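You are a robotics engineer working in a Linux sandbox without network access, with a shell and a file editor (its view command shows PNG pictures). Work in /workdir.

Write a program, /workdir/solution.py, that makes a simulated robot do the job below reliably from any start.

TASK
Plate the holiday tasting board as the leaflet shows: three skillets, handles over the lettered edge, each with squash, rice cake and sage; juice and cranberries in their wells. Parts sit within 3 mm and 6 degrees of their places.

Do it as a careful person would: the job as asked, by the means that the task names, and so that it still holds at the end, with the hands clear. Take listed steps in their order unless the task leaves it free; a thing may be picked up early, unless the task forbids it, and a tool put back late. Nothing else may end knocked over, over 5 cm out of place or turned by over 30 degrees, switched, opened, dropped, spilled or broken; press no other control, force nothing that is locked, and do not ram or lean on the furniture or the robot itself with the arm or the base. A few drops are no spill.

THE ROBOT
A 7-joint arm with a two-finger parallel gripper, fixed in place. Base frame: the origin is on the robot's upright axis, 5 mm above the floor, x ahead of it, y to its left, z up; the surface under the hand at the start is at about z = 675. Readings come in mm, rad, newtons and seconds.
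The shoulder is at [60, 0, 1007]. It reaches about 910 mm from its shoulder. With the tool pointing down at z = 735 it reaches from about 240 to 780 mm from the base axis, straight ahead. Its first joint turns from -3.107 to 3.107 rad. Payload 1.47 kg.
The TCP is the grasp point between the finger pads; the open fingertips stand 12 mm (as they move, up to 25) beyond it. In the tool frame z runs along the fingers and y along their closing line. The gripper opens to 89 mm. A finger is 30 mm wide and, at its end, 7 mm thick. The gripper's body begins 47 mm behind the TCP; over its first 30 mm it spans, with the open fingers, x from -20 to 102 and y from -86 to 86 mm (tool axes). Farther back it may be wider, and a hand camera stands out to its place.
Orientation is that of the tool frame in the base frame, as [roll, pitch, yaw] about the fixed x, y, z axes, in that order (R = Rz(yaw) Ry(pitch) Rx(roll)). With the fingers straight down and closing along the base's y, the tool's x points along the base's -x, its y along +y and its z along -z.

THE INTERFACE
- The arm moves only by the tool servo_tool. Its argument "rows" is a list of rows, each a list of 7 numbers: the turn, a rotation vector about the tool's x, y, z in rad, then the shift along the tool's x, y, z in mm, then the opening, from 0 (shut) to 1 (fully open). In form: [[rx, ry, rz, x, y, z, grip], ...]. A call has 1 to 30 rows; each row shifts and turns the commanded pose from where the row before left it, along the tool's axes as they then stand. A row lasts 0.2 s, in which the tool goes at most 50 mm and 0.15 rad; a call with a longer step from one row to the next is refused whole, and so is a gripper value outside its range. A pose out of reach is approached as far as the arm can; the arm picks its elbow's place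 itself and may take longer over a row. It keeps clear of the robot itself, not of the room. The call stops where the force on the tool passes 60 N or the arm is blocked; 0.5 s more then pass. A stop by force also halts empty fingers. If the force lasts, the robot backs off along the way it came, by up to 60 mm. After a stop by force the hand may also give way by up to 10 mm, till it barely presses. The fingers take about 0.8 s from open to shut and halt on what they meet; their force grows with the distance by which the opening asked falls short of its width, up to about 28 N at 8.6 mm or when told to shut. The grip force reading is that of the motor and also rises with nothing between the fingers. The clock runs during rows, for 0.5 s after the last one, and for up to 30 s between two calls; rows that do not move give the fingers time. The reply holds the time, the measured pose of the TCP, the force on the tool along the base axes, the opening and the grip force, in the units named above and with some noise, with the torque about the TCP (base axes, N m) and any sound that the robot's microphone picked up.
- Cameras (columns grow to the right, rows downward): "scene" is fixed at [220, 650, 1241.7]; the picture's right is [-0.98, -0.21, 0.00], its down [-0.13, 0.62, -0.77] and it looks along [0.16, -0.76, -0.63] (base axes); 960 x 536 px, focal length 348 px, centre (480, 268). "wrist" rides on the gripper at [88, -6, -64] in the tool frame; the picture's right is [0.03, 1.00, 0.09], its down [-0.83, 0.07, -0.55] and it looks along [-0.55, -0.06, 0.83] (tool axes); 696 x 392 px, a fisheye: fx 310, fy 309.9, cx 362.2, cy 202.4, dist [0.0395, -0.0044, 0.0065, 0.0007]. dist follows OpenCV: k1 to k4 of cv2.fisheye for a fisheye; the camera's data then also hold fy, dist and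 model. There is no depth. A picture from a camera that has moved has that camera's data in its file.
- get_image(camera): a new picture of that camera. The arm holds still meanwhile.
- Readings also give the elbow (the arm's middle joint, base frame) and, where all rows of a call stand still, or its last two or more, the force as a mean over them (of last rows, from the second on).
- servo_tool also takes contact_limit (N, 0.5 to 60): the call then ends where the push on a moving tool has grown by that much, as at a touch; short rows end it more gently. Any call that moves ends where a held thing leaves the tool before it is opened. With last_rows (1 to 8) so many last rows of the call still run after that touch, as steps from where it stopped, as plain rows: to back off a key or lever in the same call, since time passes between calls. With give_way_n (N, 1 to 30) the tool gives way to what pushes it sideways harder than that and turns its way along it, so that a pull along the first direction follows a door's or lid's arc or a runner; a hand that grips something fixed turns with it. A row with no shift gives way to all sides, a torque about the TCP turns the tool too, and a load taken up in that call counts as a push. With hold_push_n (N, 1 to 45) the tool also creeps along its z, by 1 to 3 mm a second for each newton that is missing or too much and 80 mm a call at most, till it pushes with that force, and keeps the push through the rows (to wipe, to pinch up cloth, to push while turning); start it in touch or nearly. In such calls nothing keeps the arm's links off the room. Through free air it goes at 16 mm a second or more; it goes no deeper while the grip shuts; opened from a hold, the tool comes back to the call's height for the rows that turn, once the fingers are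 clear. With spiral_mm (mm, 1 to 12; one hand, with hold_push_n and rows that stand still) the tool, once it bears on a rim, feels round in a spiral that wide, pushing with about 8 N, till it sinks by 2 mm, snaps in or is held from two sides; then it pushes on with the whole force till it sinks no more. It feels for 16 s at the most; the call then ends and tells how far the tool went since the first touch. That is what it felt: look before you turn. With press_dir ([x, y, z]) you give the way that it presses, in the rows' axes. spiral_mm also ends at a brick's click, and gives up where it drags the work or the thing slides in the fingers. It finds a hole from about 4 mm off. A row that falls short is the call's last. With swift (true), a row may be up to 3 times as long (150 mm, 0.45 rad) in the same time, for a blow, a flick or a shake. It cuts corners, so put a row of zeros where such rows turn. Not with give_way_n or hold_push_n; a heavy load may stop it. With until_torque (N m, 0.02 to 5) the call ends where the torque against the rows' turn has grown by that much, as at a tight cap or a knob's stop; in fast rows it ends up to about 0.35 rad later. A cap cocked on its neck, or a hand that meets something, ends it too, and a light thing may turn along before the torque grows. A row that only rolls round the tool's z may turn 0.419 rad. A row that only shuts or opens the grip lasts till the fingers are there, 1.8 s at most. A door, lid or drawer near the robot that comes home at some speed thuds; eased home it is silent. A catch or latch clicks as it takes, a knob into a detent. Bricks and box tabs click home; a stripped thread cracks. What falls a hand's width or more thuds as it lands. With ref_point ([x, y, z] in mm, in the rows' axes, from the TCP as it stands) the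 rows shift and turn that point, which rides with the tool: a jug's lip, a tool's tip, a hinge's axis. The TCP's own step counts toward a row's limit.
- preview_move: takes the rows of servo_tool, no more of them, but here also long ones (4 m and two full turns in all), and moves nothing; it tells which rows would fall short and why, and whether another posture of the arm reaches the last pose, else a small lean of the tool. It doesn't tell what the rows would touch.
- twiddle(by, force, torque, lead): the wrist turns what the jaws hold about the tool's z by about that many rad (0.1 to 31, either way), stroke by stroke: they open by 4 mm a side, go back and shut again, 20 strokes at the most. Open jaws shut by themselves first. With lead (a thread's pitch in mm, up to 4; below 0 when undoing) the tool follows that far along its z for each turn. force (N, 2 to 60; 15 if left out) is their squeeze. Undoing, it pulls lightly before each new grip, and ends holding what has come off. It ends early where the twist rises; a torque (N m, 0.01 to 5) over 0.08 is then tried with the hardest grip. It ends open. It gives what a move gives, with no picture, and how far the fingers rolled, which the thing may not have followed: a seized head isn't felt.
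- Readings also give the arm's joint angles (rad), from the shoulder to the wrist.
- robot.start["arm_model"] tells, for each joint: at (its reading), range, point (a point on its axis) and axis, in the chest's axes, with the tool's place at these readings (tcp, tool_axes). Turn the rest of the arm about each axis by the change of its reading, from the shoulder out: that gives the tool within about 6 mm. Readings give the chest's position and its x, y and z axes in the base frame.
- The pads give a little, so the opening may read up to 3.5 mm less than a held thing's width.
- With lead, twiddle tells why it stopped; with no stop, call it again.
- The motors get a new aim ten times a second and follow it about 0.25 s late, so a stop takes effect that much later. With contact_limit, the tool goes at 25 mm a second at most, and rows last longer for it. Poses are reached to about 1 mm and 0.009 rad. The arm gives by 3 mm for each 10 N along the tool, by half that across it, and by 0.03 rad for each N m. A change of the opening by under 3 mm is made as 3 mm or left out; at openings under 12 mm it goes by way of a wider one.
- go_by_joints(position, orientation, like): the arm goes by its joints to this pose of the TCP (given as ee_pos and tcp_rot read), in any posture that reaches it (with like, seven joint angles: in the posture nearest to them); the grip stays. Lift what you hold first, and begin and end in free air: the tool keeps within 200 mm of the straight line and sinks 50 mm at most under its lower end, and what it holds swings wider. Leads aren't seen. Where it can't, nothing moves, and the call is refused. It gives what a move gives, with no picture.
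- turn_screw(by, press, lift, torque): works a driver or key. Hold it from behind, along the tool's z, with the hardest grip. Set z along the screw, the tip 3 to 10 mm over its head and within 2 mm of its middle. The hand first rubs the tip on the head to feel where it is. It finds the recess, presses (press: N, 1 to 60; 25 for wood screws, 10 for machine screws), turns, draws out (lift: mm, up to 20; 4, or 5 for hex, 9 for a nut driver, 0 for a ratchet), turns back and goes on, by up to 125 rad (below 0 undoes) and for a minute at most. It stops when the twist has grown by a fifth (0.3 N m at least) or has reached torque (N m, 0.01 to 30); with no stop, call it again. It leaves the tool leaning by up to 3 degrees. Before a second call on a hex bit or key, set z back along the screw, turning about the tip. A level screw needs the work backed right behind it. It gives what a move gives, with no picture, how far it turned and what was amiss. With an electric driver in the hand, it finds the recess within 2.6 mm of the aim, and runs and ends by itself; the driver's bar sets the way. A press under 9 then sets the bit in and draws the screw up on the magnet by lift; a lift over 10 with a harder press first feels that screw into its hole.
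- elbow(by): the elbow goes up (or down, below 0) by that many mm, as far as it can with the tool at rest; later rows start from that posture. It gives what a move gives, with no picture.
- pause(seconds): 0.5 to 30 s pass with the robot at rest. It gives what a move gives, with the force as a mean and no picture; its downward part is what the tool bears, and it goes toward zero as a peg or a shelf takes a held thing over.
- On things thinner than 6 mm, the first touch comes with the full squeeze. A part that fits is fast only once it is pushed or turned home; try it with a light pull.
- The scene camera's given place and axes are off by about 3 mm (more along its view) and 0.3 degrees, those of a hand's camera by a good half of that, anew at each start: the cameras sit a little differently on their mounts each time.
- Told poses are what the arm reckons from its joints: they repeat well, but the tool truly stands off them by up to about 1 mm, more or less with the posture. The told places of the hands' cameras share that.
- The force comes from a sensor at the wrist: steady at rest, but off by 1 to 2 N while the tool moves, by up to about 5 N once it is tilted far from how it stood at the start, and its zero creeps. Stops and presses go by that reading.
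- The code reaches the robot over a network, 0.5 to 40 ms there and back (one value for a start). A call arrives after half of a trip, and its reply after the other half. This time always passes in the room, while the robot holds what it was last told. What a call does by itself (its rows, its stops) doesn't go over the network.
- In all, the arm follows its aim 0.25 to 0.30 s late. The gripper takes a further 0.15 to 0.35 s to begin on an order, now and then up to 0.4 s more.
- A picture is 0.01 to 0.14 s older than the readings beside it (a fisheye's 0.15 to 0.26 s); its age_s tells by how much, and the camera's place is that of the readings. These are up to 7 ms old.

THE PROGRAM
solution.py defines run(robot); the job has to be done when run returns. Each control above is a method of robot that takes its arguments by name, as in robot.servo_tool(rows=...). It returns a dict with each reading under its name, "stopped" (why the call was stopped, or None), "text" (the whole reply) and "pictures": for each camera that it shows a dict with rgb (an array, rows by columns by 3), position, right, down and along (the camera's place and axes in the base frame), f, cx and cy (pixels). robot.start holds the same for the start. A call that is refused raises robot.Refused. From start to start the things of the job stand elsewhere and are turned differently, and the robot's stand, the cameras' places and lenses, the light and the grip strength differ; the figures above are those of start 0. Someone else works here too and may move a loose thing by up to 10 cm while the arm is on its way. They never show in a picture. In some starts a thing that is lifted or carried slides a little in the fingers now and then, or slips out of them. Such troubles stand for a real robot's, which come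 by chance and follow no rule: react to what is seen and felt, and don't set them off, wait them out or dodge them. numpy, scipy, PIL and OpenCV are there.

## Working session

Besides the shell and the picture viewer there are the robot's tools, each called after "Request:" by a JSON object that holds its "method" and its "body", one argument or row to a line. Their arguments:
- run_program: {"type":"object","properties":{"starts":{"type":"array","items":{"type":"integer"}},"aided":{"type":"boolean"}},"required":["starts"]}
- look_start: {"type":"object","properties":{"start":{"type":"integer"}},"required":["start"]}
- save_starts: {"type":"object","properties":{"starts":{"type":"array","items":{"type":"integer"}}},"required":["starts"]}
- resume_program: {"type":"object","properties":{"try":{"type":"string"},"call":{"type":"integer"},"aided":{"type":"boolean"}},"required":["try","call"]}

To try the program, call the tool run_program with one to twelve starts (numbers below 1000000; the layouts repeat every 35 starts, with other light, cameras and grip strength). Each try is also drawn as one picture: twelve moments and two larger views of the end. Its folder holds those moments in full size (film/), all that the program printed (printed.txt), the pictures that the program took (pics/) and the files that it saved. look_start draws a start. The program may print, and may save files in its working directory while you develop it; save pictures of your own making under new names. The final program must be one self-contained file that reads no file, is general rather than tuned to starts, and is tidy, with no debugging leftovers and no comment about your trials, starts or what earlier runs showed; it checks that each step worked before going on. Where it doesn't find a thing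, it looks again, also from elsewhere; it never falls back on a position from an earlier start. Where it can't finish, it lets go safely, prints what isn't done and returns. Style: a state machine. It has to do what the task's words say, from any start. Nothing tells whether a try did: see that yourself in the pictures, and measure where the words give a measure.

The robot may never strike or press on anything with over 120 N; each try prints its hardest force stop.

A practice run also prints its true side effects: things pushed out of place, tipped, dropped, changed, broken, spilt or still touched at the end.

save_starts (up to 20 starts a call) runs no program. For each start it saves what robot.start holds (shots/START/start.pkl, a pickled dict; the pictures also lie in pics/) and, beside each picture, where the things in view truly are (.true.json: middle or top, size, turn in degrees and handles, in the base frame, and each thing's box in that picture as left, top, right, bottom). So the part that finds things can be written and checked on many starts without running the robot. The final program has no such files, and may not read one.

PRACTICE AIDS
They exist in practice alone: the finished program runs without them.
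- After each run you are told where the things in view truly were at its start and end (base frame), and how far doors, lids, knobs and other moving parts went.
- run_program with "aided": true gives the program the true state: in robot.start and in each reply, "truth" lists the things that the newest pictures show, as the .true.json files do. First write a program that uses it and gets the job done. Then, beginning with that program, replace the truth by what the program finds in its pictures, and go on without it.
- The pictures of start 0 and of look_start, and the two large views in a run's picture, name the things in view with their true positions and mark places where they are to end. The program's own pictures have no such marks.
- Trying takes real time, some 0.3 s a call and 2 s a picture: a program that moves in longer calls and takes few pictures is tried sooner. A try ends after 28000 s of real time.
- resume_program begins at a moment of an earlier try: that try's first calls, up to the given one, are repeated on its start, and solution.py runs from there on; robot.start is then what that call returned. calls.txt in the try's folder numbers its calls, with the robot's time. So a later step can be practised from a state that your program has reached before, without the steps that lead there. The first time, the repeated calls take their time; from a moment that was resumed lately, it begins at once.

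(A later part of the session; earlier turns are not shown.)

```bash
cd /workdir; cat src/a_core.py src/b_things.py
```

```text
"""Plates the holiday tasting board as its leaflet shows.

The hand's camera finds the table, the board and the parts. A state machine then takes the parts
in the leaflet's order (skillets, squash, rice cakes, sage, then pot and bottles), and for each
one looks, grips, carries, sets down and measures the result. Lengths are in mm, angles in rad.
"""
from dataclasses import dataclass, field
from enum import Enum, auto
from functools import cached_property, lru_cache, partial
from itertools import combinations_with_replacement, product

import cv2
import numpy as np
from scipy import ndimage
from scipy.optimize import least_squares
from scipy.spatial.transform import Rotation

# ---------------------------------------------------------------------------------- geometry

UP = np.array([0.0, 0.0, 1.0])
DOWNWARD = np.diag([1.0, -1.0, -1.0])
SHOULDER = np.array([60.0, 0.0, 1007.0])


def wrap(angle, period=2 * np.pi):
    return (angle + period / 2) % period - period / 2


def norm(vector):
    return np.linalg.norm(vector, axis=-1)


def heading(angle):
    return np.stack([np.cos(angle), np.sin(angle), np.zeros_like(angle)], axis=-1)


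def circle(count):
    return heading(np.linspace(0, 2 * np.pi, count, endpoint=False))


def grid(xs, ys, zs):
    return np.stack(np.meshgrid(xs, ys, zs), axis=-1).reshape(-1, 3).astype(float)


def about(axis, angle):
    return Rotation.from_euler(axis, angle).as_matrix()


def azimuth(point):
    return np.arctan2(point[1] - SHOULDER[1], point[0] - SHOULDER[0])


def span(point):
    """Level distance from the shoulder."""
    return norm((point - SHOULDER)[:2])


def polar(distance, angle, z):
    return SHOULDER * [1, 1, 0] + distance * heading(angle) + z * UP


class Pose:
    """A rigid placement: position p and rotation matrix R."""

    def __init__(self, p=(0.0, 0.0, 0.0), R=None):
        self.p = np.array(p, float)
        self.R = np.eye(3) if R is None else R

    def __matmul__(self, other):
        if isinstance(other, Pose):
            return Pose(self.p + self.R @ other.p, self.R @ other.R)
        return self.p + np.asarray(other) @ self.R.T

    def inverse(self):
        return Pose(-self.p @ self.R, self.R.T)

    def shifted(self, step):
        return Pose(self.p + step, self.R)

    def at_height(self, z):
        return Pose([self.p[0], self.p[1], z], self.R)

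    @property
    def yaw(self):
        return np.arctan2(self.R[1, 0], self.R[0, 0])

    @property
    def tilt(self):
        """Angle between the z axis and straight up."""
        return np.arccos(np.clip(self.R[2, 2], -1, 1))


def apart(a, b):
    """Level distance between two poses."""
    return norm((a.p - b.p)[:2])


def upright(point, yaw=0.0):
    cos, sin = np.cos(yaw), np.sin(yaw)
    return Pose(point, np.array([[cos, -sin, 0.0], [sin, cos, 0.0], [0.0, 0.0, 1.0]]))


def spin(yaw):
    return upright(0 * UP, yaw)


def tool_pose(point, yaw, pitch=0.0, roll=0.0):
    """Fingers down, camera on the side of yaw; pitch swings the fingers to that side."""
    return Pose(point, DOWNWARD @ about("ZYX", [-yaw, pitch, roll]))


def tool_angles(pose):
    """Yaw (counted from the arm's own direction, as the last joint does), pitch and roll."""
    yaw, pitch, roll = Rotation.from_matrix(DOWNWARD @ pose.R).as_euler("ZYX")
    return np.array([wrap(-yaw - azimuth(pose.p)), pitch, roll])


# --------------------------------------------------------------------------------------- arm

UPPER_ARM, FOREARM, WRIST_OFFSET, TOOL_LENGTH = 297.7, 351.2, 76.0, 247.0
FULL_OPENING = 89.0
WRIST_REACH = 640.0
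FARTHEST = 900.0  # nothing farther from the shoulder can be taken


class Setback(Exception):
    """A step did not work out."""


def tip_length(opening):
    """How far the fingertips stand beyond the TCP: they swing on links of 55 mm."""
    return np.sqrt(55.0 ** 2 - ((opening - 18.3) / 2) ** 2) - 29.7


def wrist_centre(pose):
    """The wrist's centre, from the shoulder, with the wrist's offset turned outward."""
    axis = pose.R[:, 2]
    flange = pose.p - TOOL_LENGTH * axis - SHOULDER
    across = flange - (flange @ axis) * axis
    return flange - WRIST_OFFSET * across / max(norm(across), 1.0)


def spare_reach(pose):
    return WRIST_REACH - norm(wrist_centre(pose))


def elbow_up_joints(pose):
    """Rough joint angles that reach the pose with the elbow straight up."""
    wrist = wrist_centre(pose)
    d = np.clip(norm(wrist), 140.0, WRIST_REACH)
    lift = np.arccos((UPPER_ARM ** 2 + d ** 2 - FOREARM ** 2) / (2 * UPPER_ARM * d))
    bend = np.arccos((d ** 2 - UPPER_ARM ** 2 - FOREARM ** 2) / (2 * UPPER_ARM * FOREARM))
    shoulder = np.arctan2(norm(wrist[:2]), wrist[2]) - lift - 0.177
    elbow = bend + 0.4
    base = np.arctan2(wrist[1], wrist[0])
    lean = np.arcsin(pose.R[:, 2] @ heading(base))
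    return [base, shoulder, 0.0, elbow, 0.0, np.pi - shoulder - elbow - lean, wrap(base - pose.yaw)]


class Arm:
    """Moves the tool through poses of the base frame and keeps the latest readings."""

    def __init__(self, robot):
        self.robot = robot
        self.read(robot.start)
        self.aim = self.pose
        self.asked_opening = FULL_OPENING

    def read(self, reply):
        self.pose = Pose(reply["ee_pos"], about("xyz", reply["tcp_rot"]))
        self.opening = reply["opening"]
        self.squeeze = reply["finger_force"]
        self.joints = reply["joint angles"]
        self.stopped = reply["stopped"]

    def rows(self, poses):
        grip = min(1.0, max(0.0, self.asked_opening / FULL_OPENING))
        steps = [a.inverse() @ b for a, b in zip([self.aim] + poses, poses)]
        return [[float(v) for v in (*Rotation.from_matrix(s.R).as_rotvec(), *s.p, grip)]
                for s in steps]

    def divide(self, waypoints, step):
        poses = []
        for a, b in zip([self.aim] + waypoints, waypoints):
            turn = Rotation.from_matrix(a.R.T @ b.R).as_rotvec()
            count = max(1, int(np.ceil(max(norm(b.p - a.p) / step, norm(turn) / 0.148))))
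            poses += [Pose(a.p + t * (b.p - a.p), a.R @ Rotation.from_rotvec(t * turn).as_matrix())
                      for t in np.arange(1, count + 1) / count]
        return poses

    def move(self, waypoints, step=48.0, settle=0, touch=None):
        """Goes through the waypoints by rows of at most step; False if it was stopped."""
        poses = self.divide(waypoints, step)
        poses += poses[-1:] * settle
        guard = {} if touch is None else {"contact_limit": touch}
        for first in range(0, len(poses), 30):
            batch = poses[first:first + 30]
            self.read(self.robot.servo_tool(rows=self.rows(batch), **guard))
            miss = batch[-1].inverse() @ self.pose
            if self.stopped or norm(miss.p) > 5 or Rotation.from_matrix(miss.R).magnitude() > 0.04:
                self.aim = self.aim_after_stop([self.aim] + batch)
                return False
            self.aim = batch[-1]
        if settle:
            self.ease_aim()
        return True

    def aim_after_stop(self, poses):
        """A stop leaves the commanded pose on the rows' line, level with the tool."""
        a, b = poses[0], poses[-1]
        way = b.p - a.p
        if np.abs(a.R - b.R).max() > 0.02 or norm(way) < 0.5:
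            return self.pose
        point = a.p + way * ((self.pose.p - a.p) @ way) / (way @ way)
        return Pose(point, b.R) if norm(point - self.pose.p) < 2 else self.pose

    def ease_aim(self):
        """Keeps the record of the commanded pose from drifting away from the measured one."""
        miss = self.aim.inverse() @ self.pose
        self.aim = self.aim @ Pose(0.25 * miss.p, (Rotation.from_matrix(miss.R) ** 0.25).as_matrix())

    def can_reach(self, waypoints):
        kept = np.unique(np.linspace(0, len(waypoints) - 1, 30).round().astype(int))
        try:
            reply = self.robot.preview_move(rows=self.rows([waypoints[i] for i in kept]))
        except self.robot.Refused:
            return False
        return "row" not in str(reply.get("would fall short", ""))

    def set_opening(self, opening):
        self.asked_opening = min(opening, FULL_OPENING)
        self.read(self.robot.servo_tool(rows=[[0.0] * 6 + self.rows([self.aim])[0][6:]]))
        if self.stopped:
            self.aim = self.pose

    def grip(self, asked):
        """Closes to this opening, and on in small steps till the jaws bear on something."""
        for _ in range(6):
            self.set_opening(asked)
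            self.await_jaws()
            if self.squeeze > 1.3:
                return
            asked -= 0.7 - self.squeeze / 2.7
            self.set_opening(self.opening + 3.5)

    def await_jaws(self):
        for _ in range(4):
            opening, squeeze = self.opening, self.squeeze
            self.read(self.robot.pause(seconds=0.5))
            if abs(self.opening - opening) < 0.9 and abs(self.squeeze - squeeze) < 1.5:
                return

    @property
    def reports_loss(self):
        return "left the tool" in (self.stopped or "")

    @property
    def gripping(self):
        return self.squeeze > 0.45 and self.opening > 2 and not self.reports_loss

    def raise_elbow(self, pose):
        """Goes by the joints to the pose, in the posture that leaves the joints most room."""
        angles = Rotation.from_matrix(pose.R).as_euler("xyz")
        try:
            self.read(self.robot.go_by_joints(position=pose.p.tolist(), orientation=angles.tolist(),
                                              like=[float(q) for q in elbow_up_joints(pose)]))
        except self.robot.Refused:
            return False
        self.aim = self.pose if self.stopped else pose
        return not self.stopped

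    @property
    def twisted(self):
        return abs(self.joints[2]) > 1.3 or abs(self.joints[4]) > 2.0


# ------------------------------------------------------------------------------------ things
# Proportions for a board of 320 x 180 x 22. The real width and height factors are measured.
# A part's frame stands in the middle of its foot; a skillet's handle lies along -y, as does the
# board's lettered edge; the sage's long leaves lie along x.

BOARD_HALF = (160.0, 90.0)
BOARD_THICKNESS = 22.0
TRAY_FLOOR, TRAY_RIM = 3.3, 11.2
LEAFLET_DEPTH, LEAFLET_HEIGHT = 0.34, 0.58  # shares of its width
POT_WINDOW = 19.3  # radius of the clear middle of the lid

# half-widths at distances from the middle; the leaf's are shares of its length
SKILLET_HANDLE = [(45, 7.3), (55, 6.1), (77.8, 8.25), (82, 7.1), (85, 4.1), (86, 0)]
SAGE_LEAF = [(0.38, 0.25), (0.55, 0.283), (0.68, 0.265), (0.8, 0.21), (0.92, 0.11), (1.0, 0)]
SAGE_LEAF_LENGTHS, SAGE_LEAF_HEIGHT = [24.0, 21.3], 4.5

# x, y and radius of the board's wells
SKILLET_WELLS = [(-102.0, -28.0, 34.7), (0.0, -28.0, 34.7), (102.0, -28.0, 34.7)]
BOTTLE_WELLS = [(0.0, 55.7, 17.6), (-61.3, 55.7, 17.6), (-122.6, 55.7, 17.6)]
POT_WELLS = [(97.5, 53.8, 24.3)]
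WELLS = SKILLET_WELLS + BOTTLE_WELLS + POT_WELLS


@dataclass(frozen=True, eq=False)
class Kind:
    name: str
    profile: tuple       # (radius, height) of the outline, from the foot up
    wells: list          # where the parts of this kind belong
    seat: float          # height of the foot over the board's top when it is in place
    period: float = 0.0  # the turn after which it looks the same again; 0 if round
    food: bool = False   # comes on the tray
    soft: bool = False   # gives in the jaws, which then feel next to nothing
    pinch: float = 13.0  # how far under its width the jaws are asked to close
    tolerance: float = 2.0  # seen farther than this from its place, it is set down anew
    standing: "Kind" = None  # for a thing that lies on its side: what it is once it stands

    @property
    def radius(self):
        return max(r for r, _ in self.profile)

    @property
    def height(self):
        return self.profile[-1][1]


SKILLET = Kind("skillet", ((33.3, 0), (33.6, 8), (42.0, 21), (41.6, 22)), SKILLET_WELLS, -8.0,
               period=2 * np.pi, tolerance=2.3)
SQUASH = Kind("squash", ((22.5, 0), (24.3, 3), (24.3, 13), (22.5, 16)), SKILLET_WELLS, -4.0,
              food=True, pinch=1.1)
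RICE = Kind("rice cake", ((19.0, 0), (20.0, 2), (20.0, 18), (19.0, 20)), SKILLET_WELLS, 12.0,
            food=True, soft=True, pinch=1.7)
SAGE = Kind("sage", ((24.0, 0), (24.0, 6), (7.5, 8), (7.5, 20)), SKILLET_WELLS, 31.5,
            period=np.pi, food=True, pinch=0.8)
POT = Kind("cranberry pot", ((20.5, 0), (24.0, 29), (25.5, 30), (25.5, 35)), POT_WELLS, -6.3,
           pinch=0.55)
BOTTLE = Kind("juice bottle", ((15.5, 0), (16.7, 2), (16.7, 55), (14.5, 63), (8.7, 73), (9.2, 74),
                               (9.2, 86)), BOTTLE_WELLS, -8.0, tolerance=2.8)
KINDS = [SKILLET, SQUASH, RICE, SAGE, POT, BOTTLE]
STACK = [SKILLET, SQUASH, RICE, SAGE]


def on_its_side(kind):
    """The frame then stands on the ground under the thing's middle, with x toward its top."""
    return Kind(f"fallen {kind.name}", ((kind.height / 2, 0), (kind.height / 2, 2 * kind.radius)), [], 0.0,
                period=2 * np.pi, food=kind.food, pinch=kind.pinch, standing=kind)


FALLEN = {kind: on_its_side(kind) for kind in (RICE, BOTTLE)}


@dataclass(eq=False)
class Part:
    kind: Kind
    pose: Pose
    well: int = None      # which of its kind's wells it has been set down at
    placed: bool = False  # and was seen to sit right
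    held: bool = False
    lost: bool = False    # its pose is only where to begin looking
    dangles: bool = False  # a skillet that has swung down in the fingers
    missed_at: Pose = None  # where it was not seen under the fingers
    tries: int = 0
    failed_grasps: list = field(default_factory=list)


class World:
    """What is known of the table and the things on it."""

    def __init__(self):
        self.table = None    # height of its top
        self.board = None    # pose of the middle of its top
        self.leaflet = None  # pose of the middle of its lower edge, x to the rear
        self.leaflet_width = 0.0
        self.wide = 1.0
        self.tall = 1.0
        self.parts = []
        self.handles_slip = False  # a skillet has swung down when held by its handle
        self.well_shifts = {}  # how far each well is seen off the board's pose, from close by
        self.misses = [0 * UP]  # how far food is seen to lie from where the hand let go of it
        self.tray_spots = []   # points known to lie on the tray's floor
        self.table_spots = []  # and on the table's top

    @property
    def scale(self):
        return np.array([self.wide, self.wide, self.tall])

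    def of_kind(self, kind):
        return [part for part in self.parts if part.kind is kind]

    def place(self, kind, well):
        x, y, _ = kind.wells[well]
        place = self.board @ Pose(self.scale * [x, y, kind.seat])
        return place.shifted(self.well_shifts.get(kind.wells[well], 0.0))

    def centres(self, kind, well):
        """What a part is centred on: its place on the board, and each part that lies under it."""
        below = [self.at_well(k, well) for k in STACK[:STACK.index(kind)]] if kind.food else []
        return [self.place(kind, well)] + [part.pose for part in below if part is not None]

    def goal(self, kind, well):
        """The place, shifted halfway to the parts under it, and against the misses so far."""
        place, *below = self.centres(kind, well)
        middle = np.mean([pose.p for pose in below or [place]], axis=0)
        return place.shifted(((middle - place.p) / 2 - np.mean(self.misses, axis=0)) * [1, 1, 0])

    def error(self, part):
        """How far, and by what angle, a part is off its place."""
        centres, period = self.centres(part.kind, part.well), part.kind.period
        return (max(apart(part.pose, centre) for centre in centres),
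                abs(wrap(part.pose.yaw - self.board.yaw, period)) if period else 0.0)

    def ground(self, kind):
        """The height at which parts of this kind stand to begin with."""
        return self.table + kind.food * TRAY_FLOOR * self.tall

    def supports(self, kind, point):
        """The heights at which a part of this kind can stand level at this point."""
        if not self.over_board(point):
            return {self.table, self.ground(kind)}
        for well in range(len(kind.wells)):
            if apart(self.place(kind, well), Pose(point)) < (20 if kind.food else 4):
                top = next((k for k in STACK if not self.at_well(k, well)), kind) if kind.food else kind
                return {self.place(top, well).p[2]}
        return {self.board.p[2]}

    def stood_up(self, fallen):
        """Where the frame of a fallen thing goes, in the frame that it has once it stands."""
        return Pose([fallen.height / 2 * self.wide, 0, fallen.radius * self.tall], about("y", -np.pi / 2))

    def at_well(self, kind, well):
        return next((part for part in self.of_kind(kind) if part.well == well), None)

    def is_filled(self, kind, well):
        return any(part.placed and part.well == well for part in self.of_kind(kind))

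    def over_board(self, point, margin=0.0):
        return all(np.abs((self.board.inverse() @ point)[:2]) < self.wide * np.array(BOARD_HALF) + margin)

    def is_astray(self, part):
        """Whether a part has come to lie aslant, on its side, or on the board but not at a well."""
        return part.well is None and not part.lost and bool(
            part.kind.standing or part.pose.tilt > 0.01 or self.over_board(part.pose.p, part.kind.radius / 2))

    def middle(self, kind, pose):
        return pose @ (self.scale * [0, -22 if kind is SKILLET else 0, kind.height / 2])

    def move_board(self, pose, well_shifts):
        """Takes in a new sight of the board; what has been set down on it goes along."""
        offsets = {part: self.place(part.kind, part.well).inverse() @ part.pose
                   for part in self.parts if part.well is not None}
        self.board, self.well_shifts = pose, well_shifts
        for part, offset in offsets.items():
            part.pose = self.place(part.kind, part.well) @ offset

    def obstacles(self, without=None):
        """Upright blocks with rounded corners: x, y, yaw, half sizes, rounding, top."""
        blocks = [(0, 0, 0, 5000, 5000, 0, self.table)]

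        def add(pose, x, y, half_x, half_y, rounding, top):
            at = pose @ (self.scale * [x, y, top])
            blocks.append((at[0], at[1], pose.yaw, half_x * self.wide, half_y * self.wide,
                           rounding * self.wide, at[2]))

        if self.board is not None:
            add(self.board, 0, 0, *BOARD_HALF, 0, 0)
        if self.leaflet is not None:
            depth, height = self.leaflet_width * np.array([LEAFLET_DEPTH, LEAFLET_HEIGHT])
            for t in np.arange(12) / 12:
                at = self.leaflet @ [(1.15 + t) * depth / 2, 0, (t + 1 / 12) * height]
                blocks.append((at[0], at[1], self.leaflet.yaw, (1.15 - t) * depth / 2,
                               self.leaflet_width / 2 + 8, 3, at[2]))
        for part in self.parts:
            if part is without or part.lost:
                continue
            if part.kind is SKILLET:
                add(part.pose, 0, -60, 0, 18, 8.5, 22)
            if part.kind.standing:
                add(part.pose, 0, 0, part.kind.radius * self.tall / self.wide, part.kind.height / 2, 0,
                    part.kind.height * self.wide / self.tall)
            elif part.kind is SKILLET and without is not None and without.kind.food:
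                for turn in np.arange(16) * np.pi / 8:
                    add(part.pose @ spin(turn), 40.3, 0, 0, 7, 1.7, 22)
            else:
                for radius, z in part.kind.profile[1:]:
                    add(part.pose, 0, 0, 0, 0, radius, z)
        return Obstacles(np.array(blocks, float))


class Obstacles:
    def __init__(self, blocks):
        self.blocks = blocks

    def gaps(self, points):
        """Level distance from each point to each block near them, and its height over the block."""
        middle = points[:, :2].mean(axis=0)
        extent = norm(points[:, :2] - middle).max() + 40
        b = self.blocks
        b = b[norm(b[:, :2] - middle) < extent + norm(b[:, 3:5]) + b[:, 5]]
        dx, dy = points[:, :1] - b[:, 0], points[:, 1:2] - b[:, 1]
        cos, sin = np.cos(b[:, 2]), np.sin(b[:, 2])
        u = np.maximum(np.abs(cos * dx + sin * dy) - b[:, 3], 0)
        v = np.maximum(np.abs(cos * dy - sin * dx) - b[:, 4], 0)
        return np.hypot(u, v) - b[:, 5], points[:, 2:] - b[:, 6]

    def clearance(self, points):
        aside, above = self.gaps(points)
        return np.where(aside > 0, np.maximum(aside, above), above).min()

    def lift_needed(self, points, margin_aside, margin_above):
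        aside, above = self.gaps(points)
        return (margin_above - above)[aside < margin_aside].max()


def part_shapes(world, kind):
    """The convex pieces of a part, each as a set of points."""
    if kind.standing:
        return [world.stood_up(kind).inverse() @ part_points(world, kind.standing)]
    ring = circle(16)
    shapes = [np.vstack([ring * radius + z * UP for radius, z in kind.profile] + [ring * kind.radius / 2])]
    if kind is SKILLET:
        shapes.append(grid([-8, 8], np.linspace(-86, -42, 5), [13, 21]))
    return [shape * world.scale for shape in shapes]


def part_points(world, kind):
    return np.vstack(part_shapes(world, kind))
```

```bash
cd /workdir && cat src/c_vision.py | head -330
```

```text
# ------------------------------------------------------------------------------------ seeing
# A colour is (light, red, yellow): the logs of the brightness, of red / green and of green / blue.

CHANNEL_WEIGHTS = np.float32([1.0, 3.0, 1.5])
ANY_CHANGE, LIGHTER, LESS_BLUE = np.array([[0, 0, 0], [1, 0, 0], [-1, 1 / 3, 2 / 3]])
FAINT_EDGE, PLAIN_EDGE = 0.025, 0.12  # changes of colour in a mm
FIELD_OF_VIEW = np.radians(61)


class View:
    """One picture of the hand's camera; hidden lists the point sets that stand in its way."""

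    def __init__(self, picture, mount, hidden):
        axes = np.column_stack([picture["right"], picture["down"], picture["along"]])
        self.told = Pose(picture["position"], Rotation.from_matrix(axes).as_matrix())
        self.pose = self.told @ mount
        self.focal = np.float32([picture["f"], picture["fy"]])
        self.centre = np.float32([picture["cx"], picture["cy"]])
        self.lens = np.float32([*picture["dist"][::-1], 1.0])
        r, g, b = cv2.split(np.log(blur(picture["rgb"], 0.7) + 8))
        self.colour = cv2.merge([(r + g + b) / 3, r - g, g - b])
        self.clear = np.zeros_like(r)
        rim = np.sin(FIELD_OF_VIEW) * circle(48) + np.cos(FIELD_OF_VIEW) * UP
        for points, value in [(self.pose @ rim, 1.0)] + [(points, 0.0) for points in hidden]:
            cv2.fillConvexPoly(self.clear, cv2.convexHull(np.int32(self.project(points))), value)
        self.clear = cv2.erode(self.clear, np.ones((9, 9)))

    def project(self, points):
        ray = np.float32(points - self.pose.p) @ np.float32(self.pose.R)
        aside = np.hypot(ray[..., 0], ray[..., 1]) + 1e-6
        angle = np.minimum(np.arctan2(aside, ray[..., 2]), 1.3)
        stretch = angle * np.polyval(self.lens, angle ** 2) / aside
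        return self.centre + self.focal * ray[..., :2] * stretch[..., None]

    def sample(self, points, *layers):
        """What the layers hold where a table of points shows in the picture."""
        pixels = self.project(points)
        return [cv2.remap(layer, pixels, None, cv2.INTER_LINEAR) for layer in layers]

    def shows(self, points):
        return self.sample(points[None], self.clear)[0][0] > 0.99

    @cached_property
    def grain(self):
        detail = blur(self.colour[..., 0], 1.0) - blur(self.colour[..., 0], 4.0)
        return self.clear * detail / np.sqrt(blur(detail ** 2, 6.0) + 0.01 ** 2)


def blur(image, sigma):
    return cv2.GaussianBlur(np.float32(image), (0, 0), sigma)


def square(centre, half, step):
    line = np.arange(-half, half + step / 2, step)
    return centre + grid(line, line, [0]).reshape(len(line), len(line), 3)


@dataclass
class Outline:
    """Points on a thing's edges, with level normals that point outward."""
    points: np.ndarray
    normals: np.ndarray
    changes: np.ndarray  # how the colour changes on the way out

    def __add__(self, other):
        return Outline(np.vstack([self.points, other.points]), np.vstack([self.normals, other.normals]),
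                       np.vstack([self.changes, other.changes]))

    def at(self, pose):
        return Outline(pose @ self.points, self.normals @ pose.R.T, self.changes)


def ring_outline(centre, radius, count=60, change=ANY_CHANGE):
    return Outline(centre + radius * circle(count), circle(count), np.tile(change, (count, 1)))


def line_outline(corners, z, spacing):
    """Along corners that run anticlockwise round the thing."""
    corners = np.array(corners, float)
    run = np.r_[0, np.cumsum(norm(np.diff(corners, axis=0)))]
    stops = np.linspace(0, run[-1], round(run[-1] / spacing) + 1)
    points = np.column_stack([np.interp(stops, run, axis) for axis in corners.T] + [0 * stops + z])
    normals = np.cross(np.gradient(points, axis=0), UP)
    return Outline(points, normals / norm(normals)[:, None], np.zeros_like(points))


def tongue_outline(half_widths, yaw, z, spacing):
    """A leaf or handle that points along yaw, from its half-widths at some distances."""
    corners = [(d, -w) for d, w in half_widths] + list(half_widths[-2::-1])
    return line_outline(corners, z, spacing).at(spin(yaw))


def scaled(outlines, scale):
    whole = sum(outlines[1:], outlines[0])
    return Outline(whole.points * scale, whole.normals, whole.changes)


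def board_outline(wide):
    outlines = [ring_outline([x, y, 0], r, round(2 * r), LIGHTER) for x, y, r in WELLS]
    x, y = BOARD_HALF
    for side in (1, -1):
        outlines.append(line_outline(side * np.array([(15 - x, -y), (x - 15, -y)]), 0, 5))
        outlines.append(line_outline(side * np.array([(x, 15 - y), (x, y - 15)]), 0, 5))
    return scaled(outlines, wide)


def part_outline(kind, scale, eye=1e6 * UP, change=ANY_CHANGE):
    """The edges that a part shows to an eye at this place of the part's own frame."""
    if kind is SAGE:
        return scaled([tongue_outline(length * np.array(SAGE_LEAF), i * np.pi / 2, SAGE_LEAF_HEIGHT, 1.5)
                       for i, length in enumerate(2 * SAGE_LEAF_LENGTHS)], scale)
    if kind.standing:
        side = [((z - kind.radius) * scale[2], r * scale[0])
                for r, z in [(0, 0), *kind.standing.profile, (0, kind.standing.height)]]
        return tongue_outline(side, 0.0, kind.height / 2 * scale[0], 2.5)
    radii, heights = np.array(kind.profile[-2:] if kind is BOTTLE else kind.profile).T
    eye, normals = eye / scale, circle(60)
    widest = ((radii - (normals @ eye)[:, None]) / (eye[2] - heights)).argmax(axis=1)
    points = radii[widest, None] * normals + heights[widest, None] * UP
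    outlines = [Outline(points, normals, np.tile(change, (len(points), 1)))]
    if kind is SKILLET:
        outlines.append(tongue_outline(SKILLET_HANDLE, -np.pi / 2, 20.5, 2.0))
    if kind is POT:
        outlines.append(ring_outline(kind.height * UP, POT_WINDOW))
    return scaled(outlines, scale)


class Patch:
    """A level square of the workplace, as the views together show it from above.

    Edges are kept as complex numbers with twice the angle of their normals, so that light-dark
    and dark-light count alike; a clear edge has a length near 1.
    """

    def __init__(self, views, centre, half, step):
        self.step = step
        self.points = square(centre, half, step)
        size = len(self.points)
        self.colour = np.zeros((size, size, 3), np.float32)
        self.edges = np.zeros((size, size), np.complex64)
        weights = np.full((size, size), 1e-9, np.float32)
        for view in views:
            reach = 1.6 * (view.pose.p[2] - centre[2])
            low, high = (np.clip(self.cell(view.pose.p + d), 0, size) for d in (-reach, reach))
            window = np.s_[low[1]:high[1], low[0]:high[0]]
            if min(high - low) < 5:
                continue
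            colour, clear = view.sample(self.points[window], view.colour, view.clear)
            sight = view.pose.p - self.points[window]
            weight = cv2.erode(np.floor(clear + 0.01), np.ones((7, 7))) * np.float32(
                (sight[..., 2] / norm(sight)) ** 4 * (300 / norm(sight)) ** 2)
            along_y, along_x = np.gradient(blur(colour, 0.8) * CHANNEL_WEIGHTS, axis=(0, 1))
            slopes = (along_x + 1j * along_y) ** 2
            self.edges[window] += weight * slopes.sum(axis=2) / (np.abs(slopes).sum(axis=2) + 0.05 ** 2)
            self.colour[window] += weight[..., None] * colour
            weights[window] += weight
        self.colour /= weights[..., None]
        self.edges /= weights
        self.seen = weights > 1e-3

    def cell(self, points):
        """Column and row."""
        return np.rint((points[..., :2] - self.points[0, 0, :2]) / self.step).astype(int)

    def lookup(self, layer, points):
        cells = np.clip(self.cell(points), 0, len(layer) - 1)
        return layer[cells[..., 1], cells[..., 0]]

    def response(self, outline):
        """For each cell: how well the edges follow the outline when it is centred there."""
        half = int(norm(outline.points[:, :2]).max() / self.step) + 3
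        kernel = np.zeros((2 * half + 1, 2 * half + 1), np.complex64)
        column, row = np.rint(outline.points[:, :2] / self.step).astype(int).T + half
        np.add.at(kernel, (row, column), (outline.normals @ [1, 1j, 0]) ** 2 / len(row))
        return sum(cv2.filter2D(np.float32(part(self.edges)), -1, np.float32(part(kernel)),
                                borderType=cv2.BORDER_CONSTANT) for part in (np.real, np.imag))

    def peaks(self, response, least, count):
        tops = (response > least) & (response == ndimage.maximum_filter(response, int(20 / self.step)))
        return self.points[tops][np.argsort(-response[tops])[:count]]

    def best_match(self, outline, centres, yaws):
        """The score and pose, out of these centres and yaws, at which the outline fits best."""
        best = (-1.0, None)
        for yaw in yaws:
            turned = outline.at(spin(yaw))
            edges = self.lookup(self.edges, centres[:, None] + turned.points)
            scores = (edges * (turned.normals @ [1, -1j, 0]) ** 2).real.mean(axis=1)
            if scores.max() > best[0]:
                best = (scores.max(), upright(centres[scores.argmax()], yaw))
        return best


def trace(view, outline, reach, faintest=FAINT_EDGE):
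    """Looks across the outline for the true edge: which points have one, and the rays to them."""
    offsets = np.arange(-reach - 2, reach + 2.01, 0.125)
    lines = outline.points[:, None] + offsets[:, None] * outline.normals[:, None]
    colour, clear = view.sample(lines, view.colour, view.clear)
    slopes = ndimage.gaussian_filter(colour, (0.8, 4, 0), order=(0, 1, 0)) / 0.125
    strength = np.where(outline.changes.any(axis=1, keepdims=True),
                        (slopes * outline.changes[:, None]).sum(axis=2), norm(slopes * CHANNEL_WEIGHTS))
    tops = (strength == ndimage.maximum_filter1d(strength, 5)) & (np.abs(offsets) <= reach)
    strength = tops * strength * (1 - 0.5 * (offsets / reach) ** 2)
    found = (clear.min(axis=1) > 0.99) & (strength.max(axis=1) > faintest)
    return found, view.pose.inverse() @ lines[found, strength.argmax(axis=1)[found]]


def misfit(camera, outline, found, rays):
    """How far outside the outline the traced rays pass."""
    points, rays = outline.points[found], rays @ camera.R.T
    hits = camera.p + rays * ((points - camera.p)[:, 2] / rays[:, 2])[:, None]
    return ((hits - points) * outline.normals[found]).sum(axis=1)


def fit_outline(view, outline, pose, *, reach=3.5, uneven=0.0, faintest=FAINT_EDGE, fewest=40,
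                true_size=False, turn=spin):
    """Shifts and turns the pose till the outline lies on the view's edges.

    Returns the pose, and the share of the outline's visible points, counted as fewest at least,
    that then lie on an edge.
    """
    def moved(x):
        return pose @ Pose([x[0], x[1], 0]) @ turn(x[2] / 50)

    def misfits(x):
        return misfit(view.pose, outline.at(moved(x)), *traced) - (0 if true_size else x[3])

    x = np.zeros(4)
    for within in (reach, 2.0, 1.5):
        traced = trace(view, outline.at(moved(x)), max(within, 1.5 + uneven), faintest)
        x = least_squares(lambda x: np.r_[misfits(x), [0.1, 0.1, 0.1, 1.0] * x], x,
                          loss="cauchy", f_scale=within / 4 + 1.5 * uneven).x
    visible = view.shows(moved(x) @ outline.points).sum()
    return moved(x), (np.abs(misfits(x)) < 0.7 + 0.6 * uneven).sum() / max(visible, fewest)


def pair_sum(layers):
    """The sum of the products of each layer with each other one."""
    return (np.sum(layers, axis=0) ** 2 - np.square(layers).sum(axis=0)).sum()


def find_table(views):
    """The height of the table's top: there the views agree best on the wood's grain."""
    points = square(np.mean([view.pose.p for view in views], axis=0), 480, 8)

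    def agreement(depth):
        return pair_sum([view.sample(points - depth * UP, view.grain) for view in views])

    return points[0, 0, 2] - max(np.arange(230, 600, 2.0), key=agreement)


def find_board(views, near, half, wides):
    """The best match for the board's wells and edges: score, pose and width factor."""
    patch = Patch(views, near, half, 2.0)
    rims = [patch.response(ring_outline(0 * UP, wide * radius))
            for wide in wides[::3] for radius in (SKILLET_WELLS[0][2], SKILLET.radius)]
    centres = patch.peaks(np.max(rims, axis=0), -1.0, 14)
    matches = []
    for wide in wides:
        for x, y, _ in SKILLET_WELLS:
            from_well = Pose([-x * wide, -y * wide, 0])
            score, pose = patch.best_match(board_outline(wide).at(from_well), centres,
                                           np.radians(np.arange(0, 360, 1.5)))
            matches.append((score, pose @ from_well, wide))
    return max(matches, key=lambda match: match[0])


def covered(view, world, parts, growth):
    """Marks the pixels that these parts cover."""
    marks = np.zeros_like(view.clear)
    for part in parts:
        for shape in part_shapes(world, part.kind):
            pixels = view.project(part.pose @ (shape * growth))
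            cv2.fillConvexPoly(marks, cv2.convexHull(np.int32(pixels)), 1.0)
    return marks


def bare_board_outline(view, world, centre, radius):
    """The board's edges round a point that stand out in this view and are not behind parts."""
    resting = [part for part in world.parts if not (part.held or part.lost)]
    cover = covered(view, world, resting, [1.2, 1.2, 1.05])
    outline = board_outline(world.wide)
    edges = outline.at(world.board)
    side_shows = ((view.pose.p - edges.points) * edges.normals).sum(axis=1) > 0
    kept = ((view.sample(edges.points[None], cover)[0][0] < 0.5)
            & (norm(edges.points - centre) < radius) & (outline.changes.any(axis=1) | ~side_shows))
    return Outline(outline.points[kept], outline.normals[kept], outline.changes[kept])


def measure_board(view, world, point, radius):
    """The board's pose by its edges round this point; None if it is seen not to be there."""
    outline = bare_board_outline(view, world, point, radius)
    if view.shows(world.board @ outline.points).sum() < 15:
        return world.board
    frame = Pose(point, world.board.R)
    from_frame = frame.inverse() @ world.board
    seen, share = fit_outline(view, outline.at(from_frame), frame, reach=2.0, fewest=15, true_size=True)
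    return seen @ from_frame if share > 0.45 and apart(seen, frame) < 3 else None


def find_moved_board(view, world):
    """The board's pose, if the view shows it within a hand's width of where it was."""
    patch = Patch([view], world.board.p, 360, 2.0)
    pose, outline = world.board, bare_board_outline(view, world, world.board.p, np.inf)
    for half, step, turns in ((132, 3.0, np.arange(-60, 61, 1.5)), (4, 1.0, np.arange(-2, 2.1, 0.5))):
        score, pose = patch.best_match(outline, square(pose.p, half, step).reshape(-1, 3),
                                       pose.yaw + np.radians(turns))
    return fit_outline(view, outline, pose)[0] if score > 0.35 else None


def calibrate(views, board, wide, height_known):
    """Fits the board's pose and size, and how the camera sits on its mount, to the board's edges.

    Also returns the median misfit in the view that fits worst.
    """
    unit = board_outline(1.0)
    stiffness = np.r_[0, 0, 1e3 * height_known, 0, 0, np.full(6, 0.1), 1, 1]

    def unpack(x):
        return (upright(board.p + x[:3] * [1, 1, not height_known], board.yaw + x[3] / 150),
                wide + x[4] / 150, Pose(x[5:8], Rotation.from_rotvec(x[8:11] / 500).as_matrix()))

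    def misfits(x):
        pose, size, mount = unpack(x)
        outline = scaled([unit], size).at(pose)
        growth = np.where(unit.changes.any(axis=1), x[11], x[12])
        return [misfit(view.told @ mount, outline, found, rays) - growth[found]
                for view, (found, rays) in zip(views, traces)]
```

```bash
cd /workdir && sed -n 330,560p src/c_vision.py
```

```text
    x = np.zeros(13)
    for reach in (8.0, 5.0, 3.0, 2.0, 1.5):
        pose, size, _ = unpack(x)
        traces = [trace(view, scaled([unit], size).at(pose), reach) for view in views]
        x = least_squares(lambda x: np.concatenate(misfits(x) + [stiffness * x]), x,
                          loss="cauchy", f_scale=reach / 5).x
        for view in views:
            view.pose = view.told @ unpack(x)[2]
    return (*unpack(x), max(np.median(np.abs(np.r_[values, 9.0])) for values in misfits(x)))


def whiteness(colour):
    return colour @ np.float32([1, -3, -3])


def paper_edges(views, centre):
    """Lines beyond this point with wood before them and white behind: (score, pose, length)."""
    patch = Patch(views, centre + 5 * UP, 560, 4.0)
    white = np.where(patch.seen, whiteness(patch.colour), np.nan)
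    points = square(0 * UP, 500, 4.0)[:, 140:235]
    matches = []
    for yaw in azimuth(centre) + np.radians(np.arange(-75, 76, 1.5)):
        turned = upright(centre, yaw) @ points
        values = patch.lookup(white, turned)
        steps = np.nan_to_num(np.tanh(np.maximum(values[:, 4:] - values[:, :-4], 0) / 0.5))
        for cells in range(86, 124, 3):
            kernel = np.r_[-np.ones(12), np.ones(cells), -np.ones(12)] / cells
            scores = ndimage.correlate1d(steps, kernel, axis=0, mode="constant")
            best, rows = scores.max(axis=0), scores.argmax(axis=0)
            matches += [(best[column], upright(turned[rows[column], column + 2], yaw), 4.0 * cells)
                        for column in np.flatnonzero(best == ndimage.maximum_filter1d(best, 21))]
    return sorted(matches, key=lambda match: -match[0])


def find_leaflet(views, world):
    """Its pose and width: over its lower edge the views agree on what the sloping face shows."""
    face = grid(np.linspace(0.05, 0.7, 40), np.linspace(-0.47, 0.47, 90), [0]).reshape(90, 40, 3)
    face = face @ [[LEAFLET_DEPTH, 0, LEAFLET_HEIGHT], [0, 1, 0], [0, 0, 0]]

    def agreement(points):
        grain, clear = zip(*[view.sample(points, view.grain, view.clear) for view in views])
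        return pair_sum(grain) / (pair_sum(clear) + 500)

    matches = []
    for score, pose, width in paper_edges(views, world.board.at_height(world.table).p):
        if len(matches) < 10 and all(abs((other.inverse() @ pose.p)[0]) > 25
                                     or abs(wrap(other.yaw - pose.yaw)) > 0.3 for _, other, _ in matches):
            score += max(agreement(pose @ (width * face - [nearer, 0, 0])) for nearer in (0, 3, 6, 9))
            matches.append((score, pose, width))
    return max(matches, key=lambda match: match[0])[1:]


def looks_like(kind, patch, pose, scale):
    """Whether the colours at this pose, and round it, are those of such a part."""
    def colours(points):
        return patch.lookup(patch.colour, pose @ (scale[2 if kind.standing else 0] * points))

    if kind.standing is BOTTLE:
        cap, juice = (np.median(colours([x, 0, 0] + 3 * circle(8)), axis=0) for x in (37, 17))
        return cap[1] < -0.1 and juice[1] > cap[1] + 0.3 and juice[2] > 0.35
    if kind is SAGE:
        inside = np.vstack([radius * circle(4) for radius in (10, 12, 14, 16)])
    elif kind is POT:
        inside = (POT_WINDOW + kind.radius) / 2 * circle(24)
    else:
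        inside = np.vstack([share * kind.profile[-1][0] * circle(16) for share in (0.4, 0.6, 0.8)])
    colour = np.median(colours(inside), axis=0)
    _, red, yellow = colour
    contrast = colour - colours(((kind.standing or kind).radius + 7) * circle(32))
    if kind is SKILLET:
        return abs(red) < 0.21 and yellow < 0.16 and np.percentile(contrast[:, 0], 35) < -0.2
    if kind is SQUASH:
        return red > -0.03 and red + 0.4 * yellow > 0.25 and np.median(contrast @ [0, 1, 1]) > 0.25
    if RICE in (kind, kind.standing):
        return (-0.04 < red < 0.38 and 0.1 < yellow < 0.8
                and np.median(norm(contrast * CHANNEL_WEIGHTS)) > 0.15)
    if kind is SAGE:
        return -0.3 < red < 0.08 and yellow > 0.04 and np.median(contrast @ [0, -2, 1]) > 0.1
    if kind is POT:
        return red < 0.25 and yellow < 0.3 and np.median(whiteness(contrast)) > 0.2
    return red < -0.08 and yellow > 0.1 and np.median(contrast[:, 1]) < -0.2


def find_parts(views, kind, scale, foot, half, step, sure=np.inf):
    """Parts of this kind that stand near the point foot and as high: (score, pose), best first.

    An outline whose score is over sure counts whatever its colours, which glare can wash out.
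    """
    outline = part_outline(kind, scale)
    face = outline.points[:, 2].mean()
    patch = Patch(views, foot + face * UP, half, step)
    if kind is SAGE or kind.standing:
        shapes = [outline.at(spin(yaw)) for yaw in np.arange(0, kind.period, 0.15)]
    else:
        shapes = [ring_outline(0 * UP, kind.radius * scale[0]) if kind is SKILLET else outline]
    yaws = np.arange(0, kind.period or 0.01, np.radians(2))
    found = []
    for point in patch.peaks(np.max([patch.response(shape) for shape in shapes], axis=0), 0.4, 60):
        score, pose = patch.best_match(outline, square(point, step, step).reshape(-1, 3), yaws)
        if span(pose.p) < FARTHEST and (score > sure or looks_like(kind, patch, pose, scale)):
            found.append((score, pose.at_height(foot[2])))
    return sorted(found, key=lambda match: -match[0])


def measure_part(view, kind, scale, pose, stacked=False, faintest=FAINT_EDGE):
    """The exact pose of a part that is roughly at this one, and how well its outline fits."""
    fits, slanting = [], apart(view.pose, pose) > (view.pose.p - pose.p)[2]
    for turn in (0, np.pi / 2) if kind is SAGE else (0,):
        guess = pose @ spin(turn)
        outline = part_outline(kind, scale, guess.inverse() @ view.pose.p,
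                               LESS_BLUE if stacked and kind is RICE else ANY_CHANGE)
        fits.append(fit_outline(view, outline, guess, uneven=1.0 * (slanting or kind in (SQUASH, RICE)),
                                faintest=faintest, turn=spin if kind.period else lambda _: Pose()))
    return max(fits, key=lambda fit: fit[1])


def triangulate(views, kind, scale, pose):
    """The pose of a part whose height is only roughly known: where the views' sights of it cross."""
    face = part_outline(kind, scale).points[:, 2].mean() * UP
    pull, total = 1e-3 * np.eye(3), 1e-3 * (pose.p + face)
    for view in views:
        if apart(view.pose, pose) < 1.3 * (view.pose.p - pose.p - face)[2]:
            seen, share = measure_part(view, kind, scale, pose)
            sight = seen.p + face - view.pose.p
            across = (np.eye(3) - np.outer(sight, sight) / (sight @ sight)) * (share > 0.55)
            pull, total = pull + across, total + across @ view.pose.p
    return Pose(np.linalg.solve(pull, total) - face, pose.R)


def measure_tall(views, board, wide):
    """The height factor of the things, from how far the bottles' caps stand over the board."""
    def bottles(tall):
        return tall, find_parts(views, BOTTLE, np.array([wide, wide, tall]),
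                                board.p - BOARD_THICKNESS * tall * UP, 760, 2.0)[:3]

    tall, found = max((bottles(tall) for tall in np.arange(0.84, 1.2, 0.04)),
                      key=lambda option: sum(score for score, _ in option[1]) - abs(option[0] - 1) / 1e3)
    scale = np.array([wide, wide, tall])
    rises = [triangulate(views, BOTTLE, scale, triangulate(views, BOTTLE, scale, pose)).p[2] - pose.p[2]
             for _, pose in found]
    return tall + np.median(rises or [0.0]) / (BOTTLE.height - 6 - BOARD_THICKNESS)


def is_grainy(view, points):
    """Tells a rice cake's face from a squash's, which is smoother and yellower."""
    light, _, yellow = view.sample(points[None], view.colour)[0][0].T
    return np.median(np.abs(np.diff(light))) > 0.05 * np.median(yellow)


def find_stray(views, world, part, near, half, spacing):
    """The kind and rough pose in which a lost part is seen, on the table or on top of anything."""
    standing = part.kind.standing or part.kind
    beneath = STACK[:STACK.index(standing)] if standing.food else []
    others = [other for other in world.parts if not (other is part or other.lost or other.kind in beneath)]
    covers = [covered(view, world, others, 1.0) for view in views]

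    def is_another(kind, pose):
        points = pose @ (part_outline(kind, world.scale).points * [0.7, 0.7, 1])
        shown = [(view, cover) for view, cover in zip(views, covers) if view.shows(points).mean() > 0.5]
        return (any(view.sample(points[None], cover)[0].mean() > 0.7 for view, cover in shown)
                or standing is RICE and not any(is_grainy(view, points) for view, _ in shown))

    levels = [(standing, height) for height in np.arange(world.table + 1, world.board.p[2] + 38, spacing)]
    if standing in FALLEN:
        levels += [(FALLEN[standing], height) for height in (world.ground(standing), world.board.p[2])]
    matches = []
    for kind, height in levels:
        for score, pose in find_parts(views, kind, world.scale, near.at_height(height).p, half, 2.0):
            rise = height - min(world.supports(kind, pose.p))
            score -= apart(pose, near) / 4000 + max(0.0, rise) / 250
            if score > 0.4 and -spacing < rise < (8 if kind.standing else 35) and not is_another(kind, pose):
                matches.append((score, kind, pose))
    return max(matches, key=lambda match: match[0])[1:] if matches else None


def measure_stray(views, world, kind, pose):
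    """The exact pose of a part from several close views: level, unless it plainly lies otherwise."""
    middle = Pose(part_outline(kind, world.scale).points.mean(axis=0))

    def fit(start, lean, may_lean):
        def moved(x):
            step = Pose(x[:3], Rotation.from_rotvec(x[3:6] / 25).as_matrix())
            return start @ middle @ step @ middle.inverse()

        def misfits(x):
            return np.concatenate([misfit(view.pose, outline.at(moved(x * free)), *traced) - x[6]
                                   for view, outline, traced in zip(views, outlines, traces)])

        free = np.array([1, 1, may_lean, may_lean, may_lean, kind.period > 0, 1])
        x = np.r_[0 * UP, 25 * lean, 0]
        for softness in (2.0, 1.0, 0.7):
            outlines = [part_outline(kind, world.scale, moved(x).inverse() @ view.pose.p) for view in views]
            traces = [trace(view, outline.at(moved(x)), 5.0, PLAIN_EDGE / 2)
                      for view, outline in zip(views, outlines)]
            x = free * least_squares(lambda x: np.r_[misfits(x), 0.1 * x, x[6]], x,
                                     loss="soft_l1", f_scale=softness).x
        return np.exp(-misfits(x) ** 2 / 2).sum(), moved(x)

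    score, level = max((fit(pose.at_height(z), 0 * UP, False) for z in world.supports(kind, pose.p)),
                       key=lambda option: option[0])
    if kind.standing or kind is BOTTLE:
        return level
    other_score, aslant = max((fit(pose, lean, True) for lean in [0 * UP, *0.35 * circle(4)]),
                              key=lambda option: option[0])
    nearly_level = kind.food and aslant.tilt < 0.19 and abs(aslant.p[2] - level.p[2]) < 5.5
    return level if nearly_level or other_score < 1.1 * score else aslant


def swung(skillet_tool, angle):
    """How a skillet moves, in its own frame, when it swings down by this angle in the fingers."""
    pads = skillet_tool @ [-10, 0, tip_length(18) - 6]
    axis = np.cross(pads, UP)
    return Pose(pads, Rotation.from_rotvec(angle * axis / norm(axis)).as_matrix()) @ Pose(-pads)


def measure_held_skillet(view, scale, hand, tool):
    """The tool's true pose in the frame of a skillet that may have slid or sagged; None if unseen."""
    pose = hand @ tool.inverse()
    outline = part_outline(SKILLET, scale, pose.inverse() @ view.pose.p)
    fits = [fit_outline(view, outline, pose @ swung(tool, angle), faintest=PLAIN_EDGE,
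                        true_size=True, turn=partial(swung, tool))
            for angle in np.radians([0, 4, 8, 12, 16])]
    pose, share = max(fits, key=lambda fit: fit[1])
    return pose.inverse() @ hand if share > 0.45 else None
```

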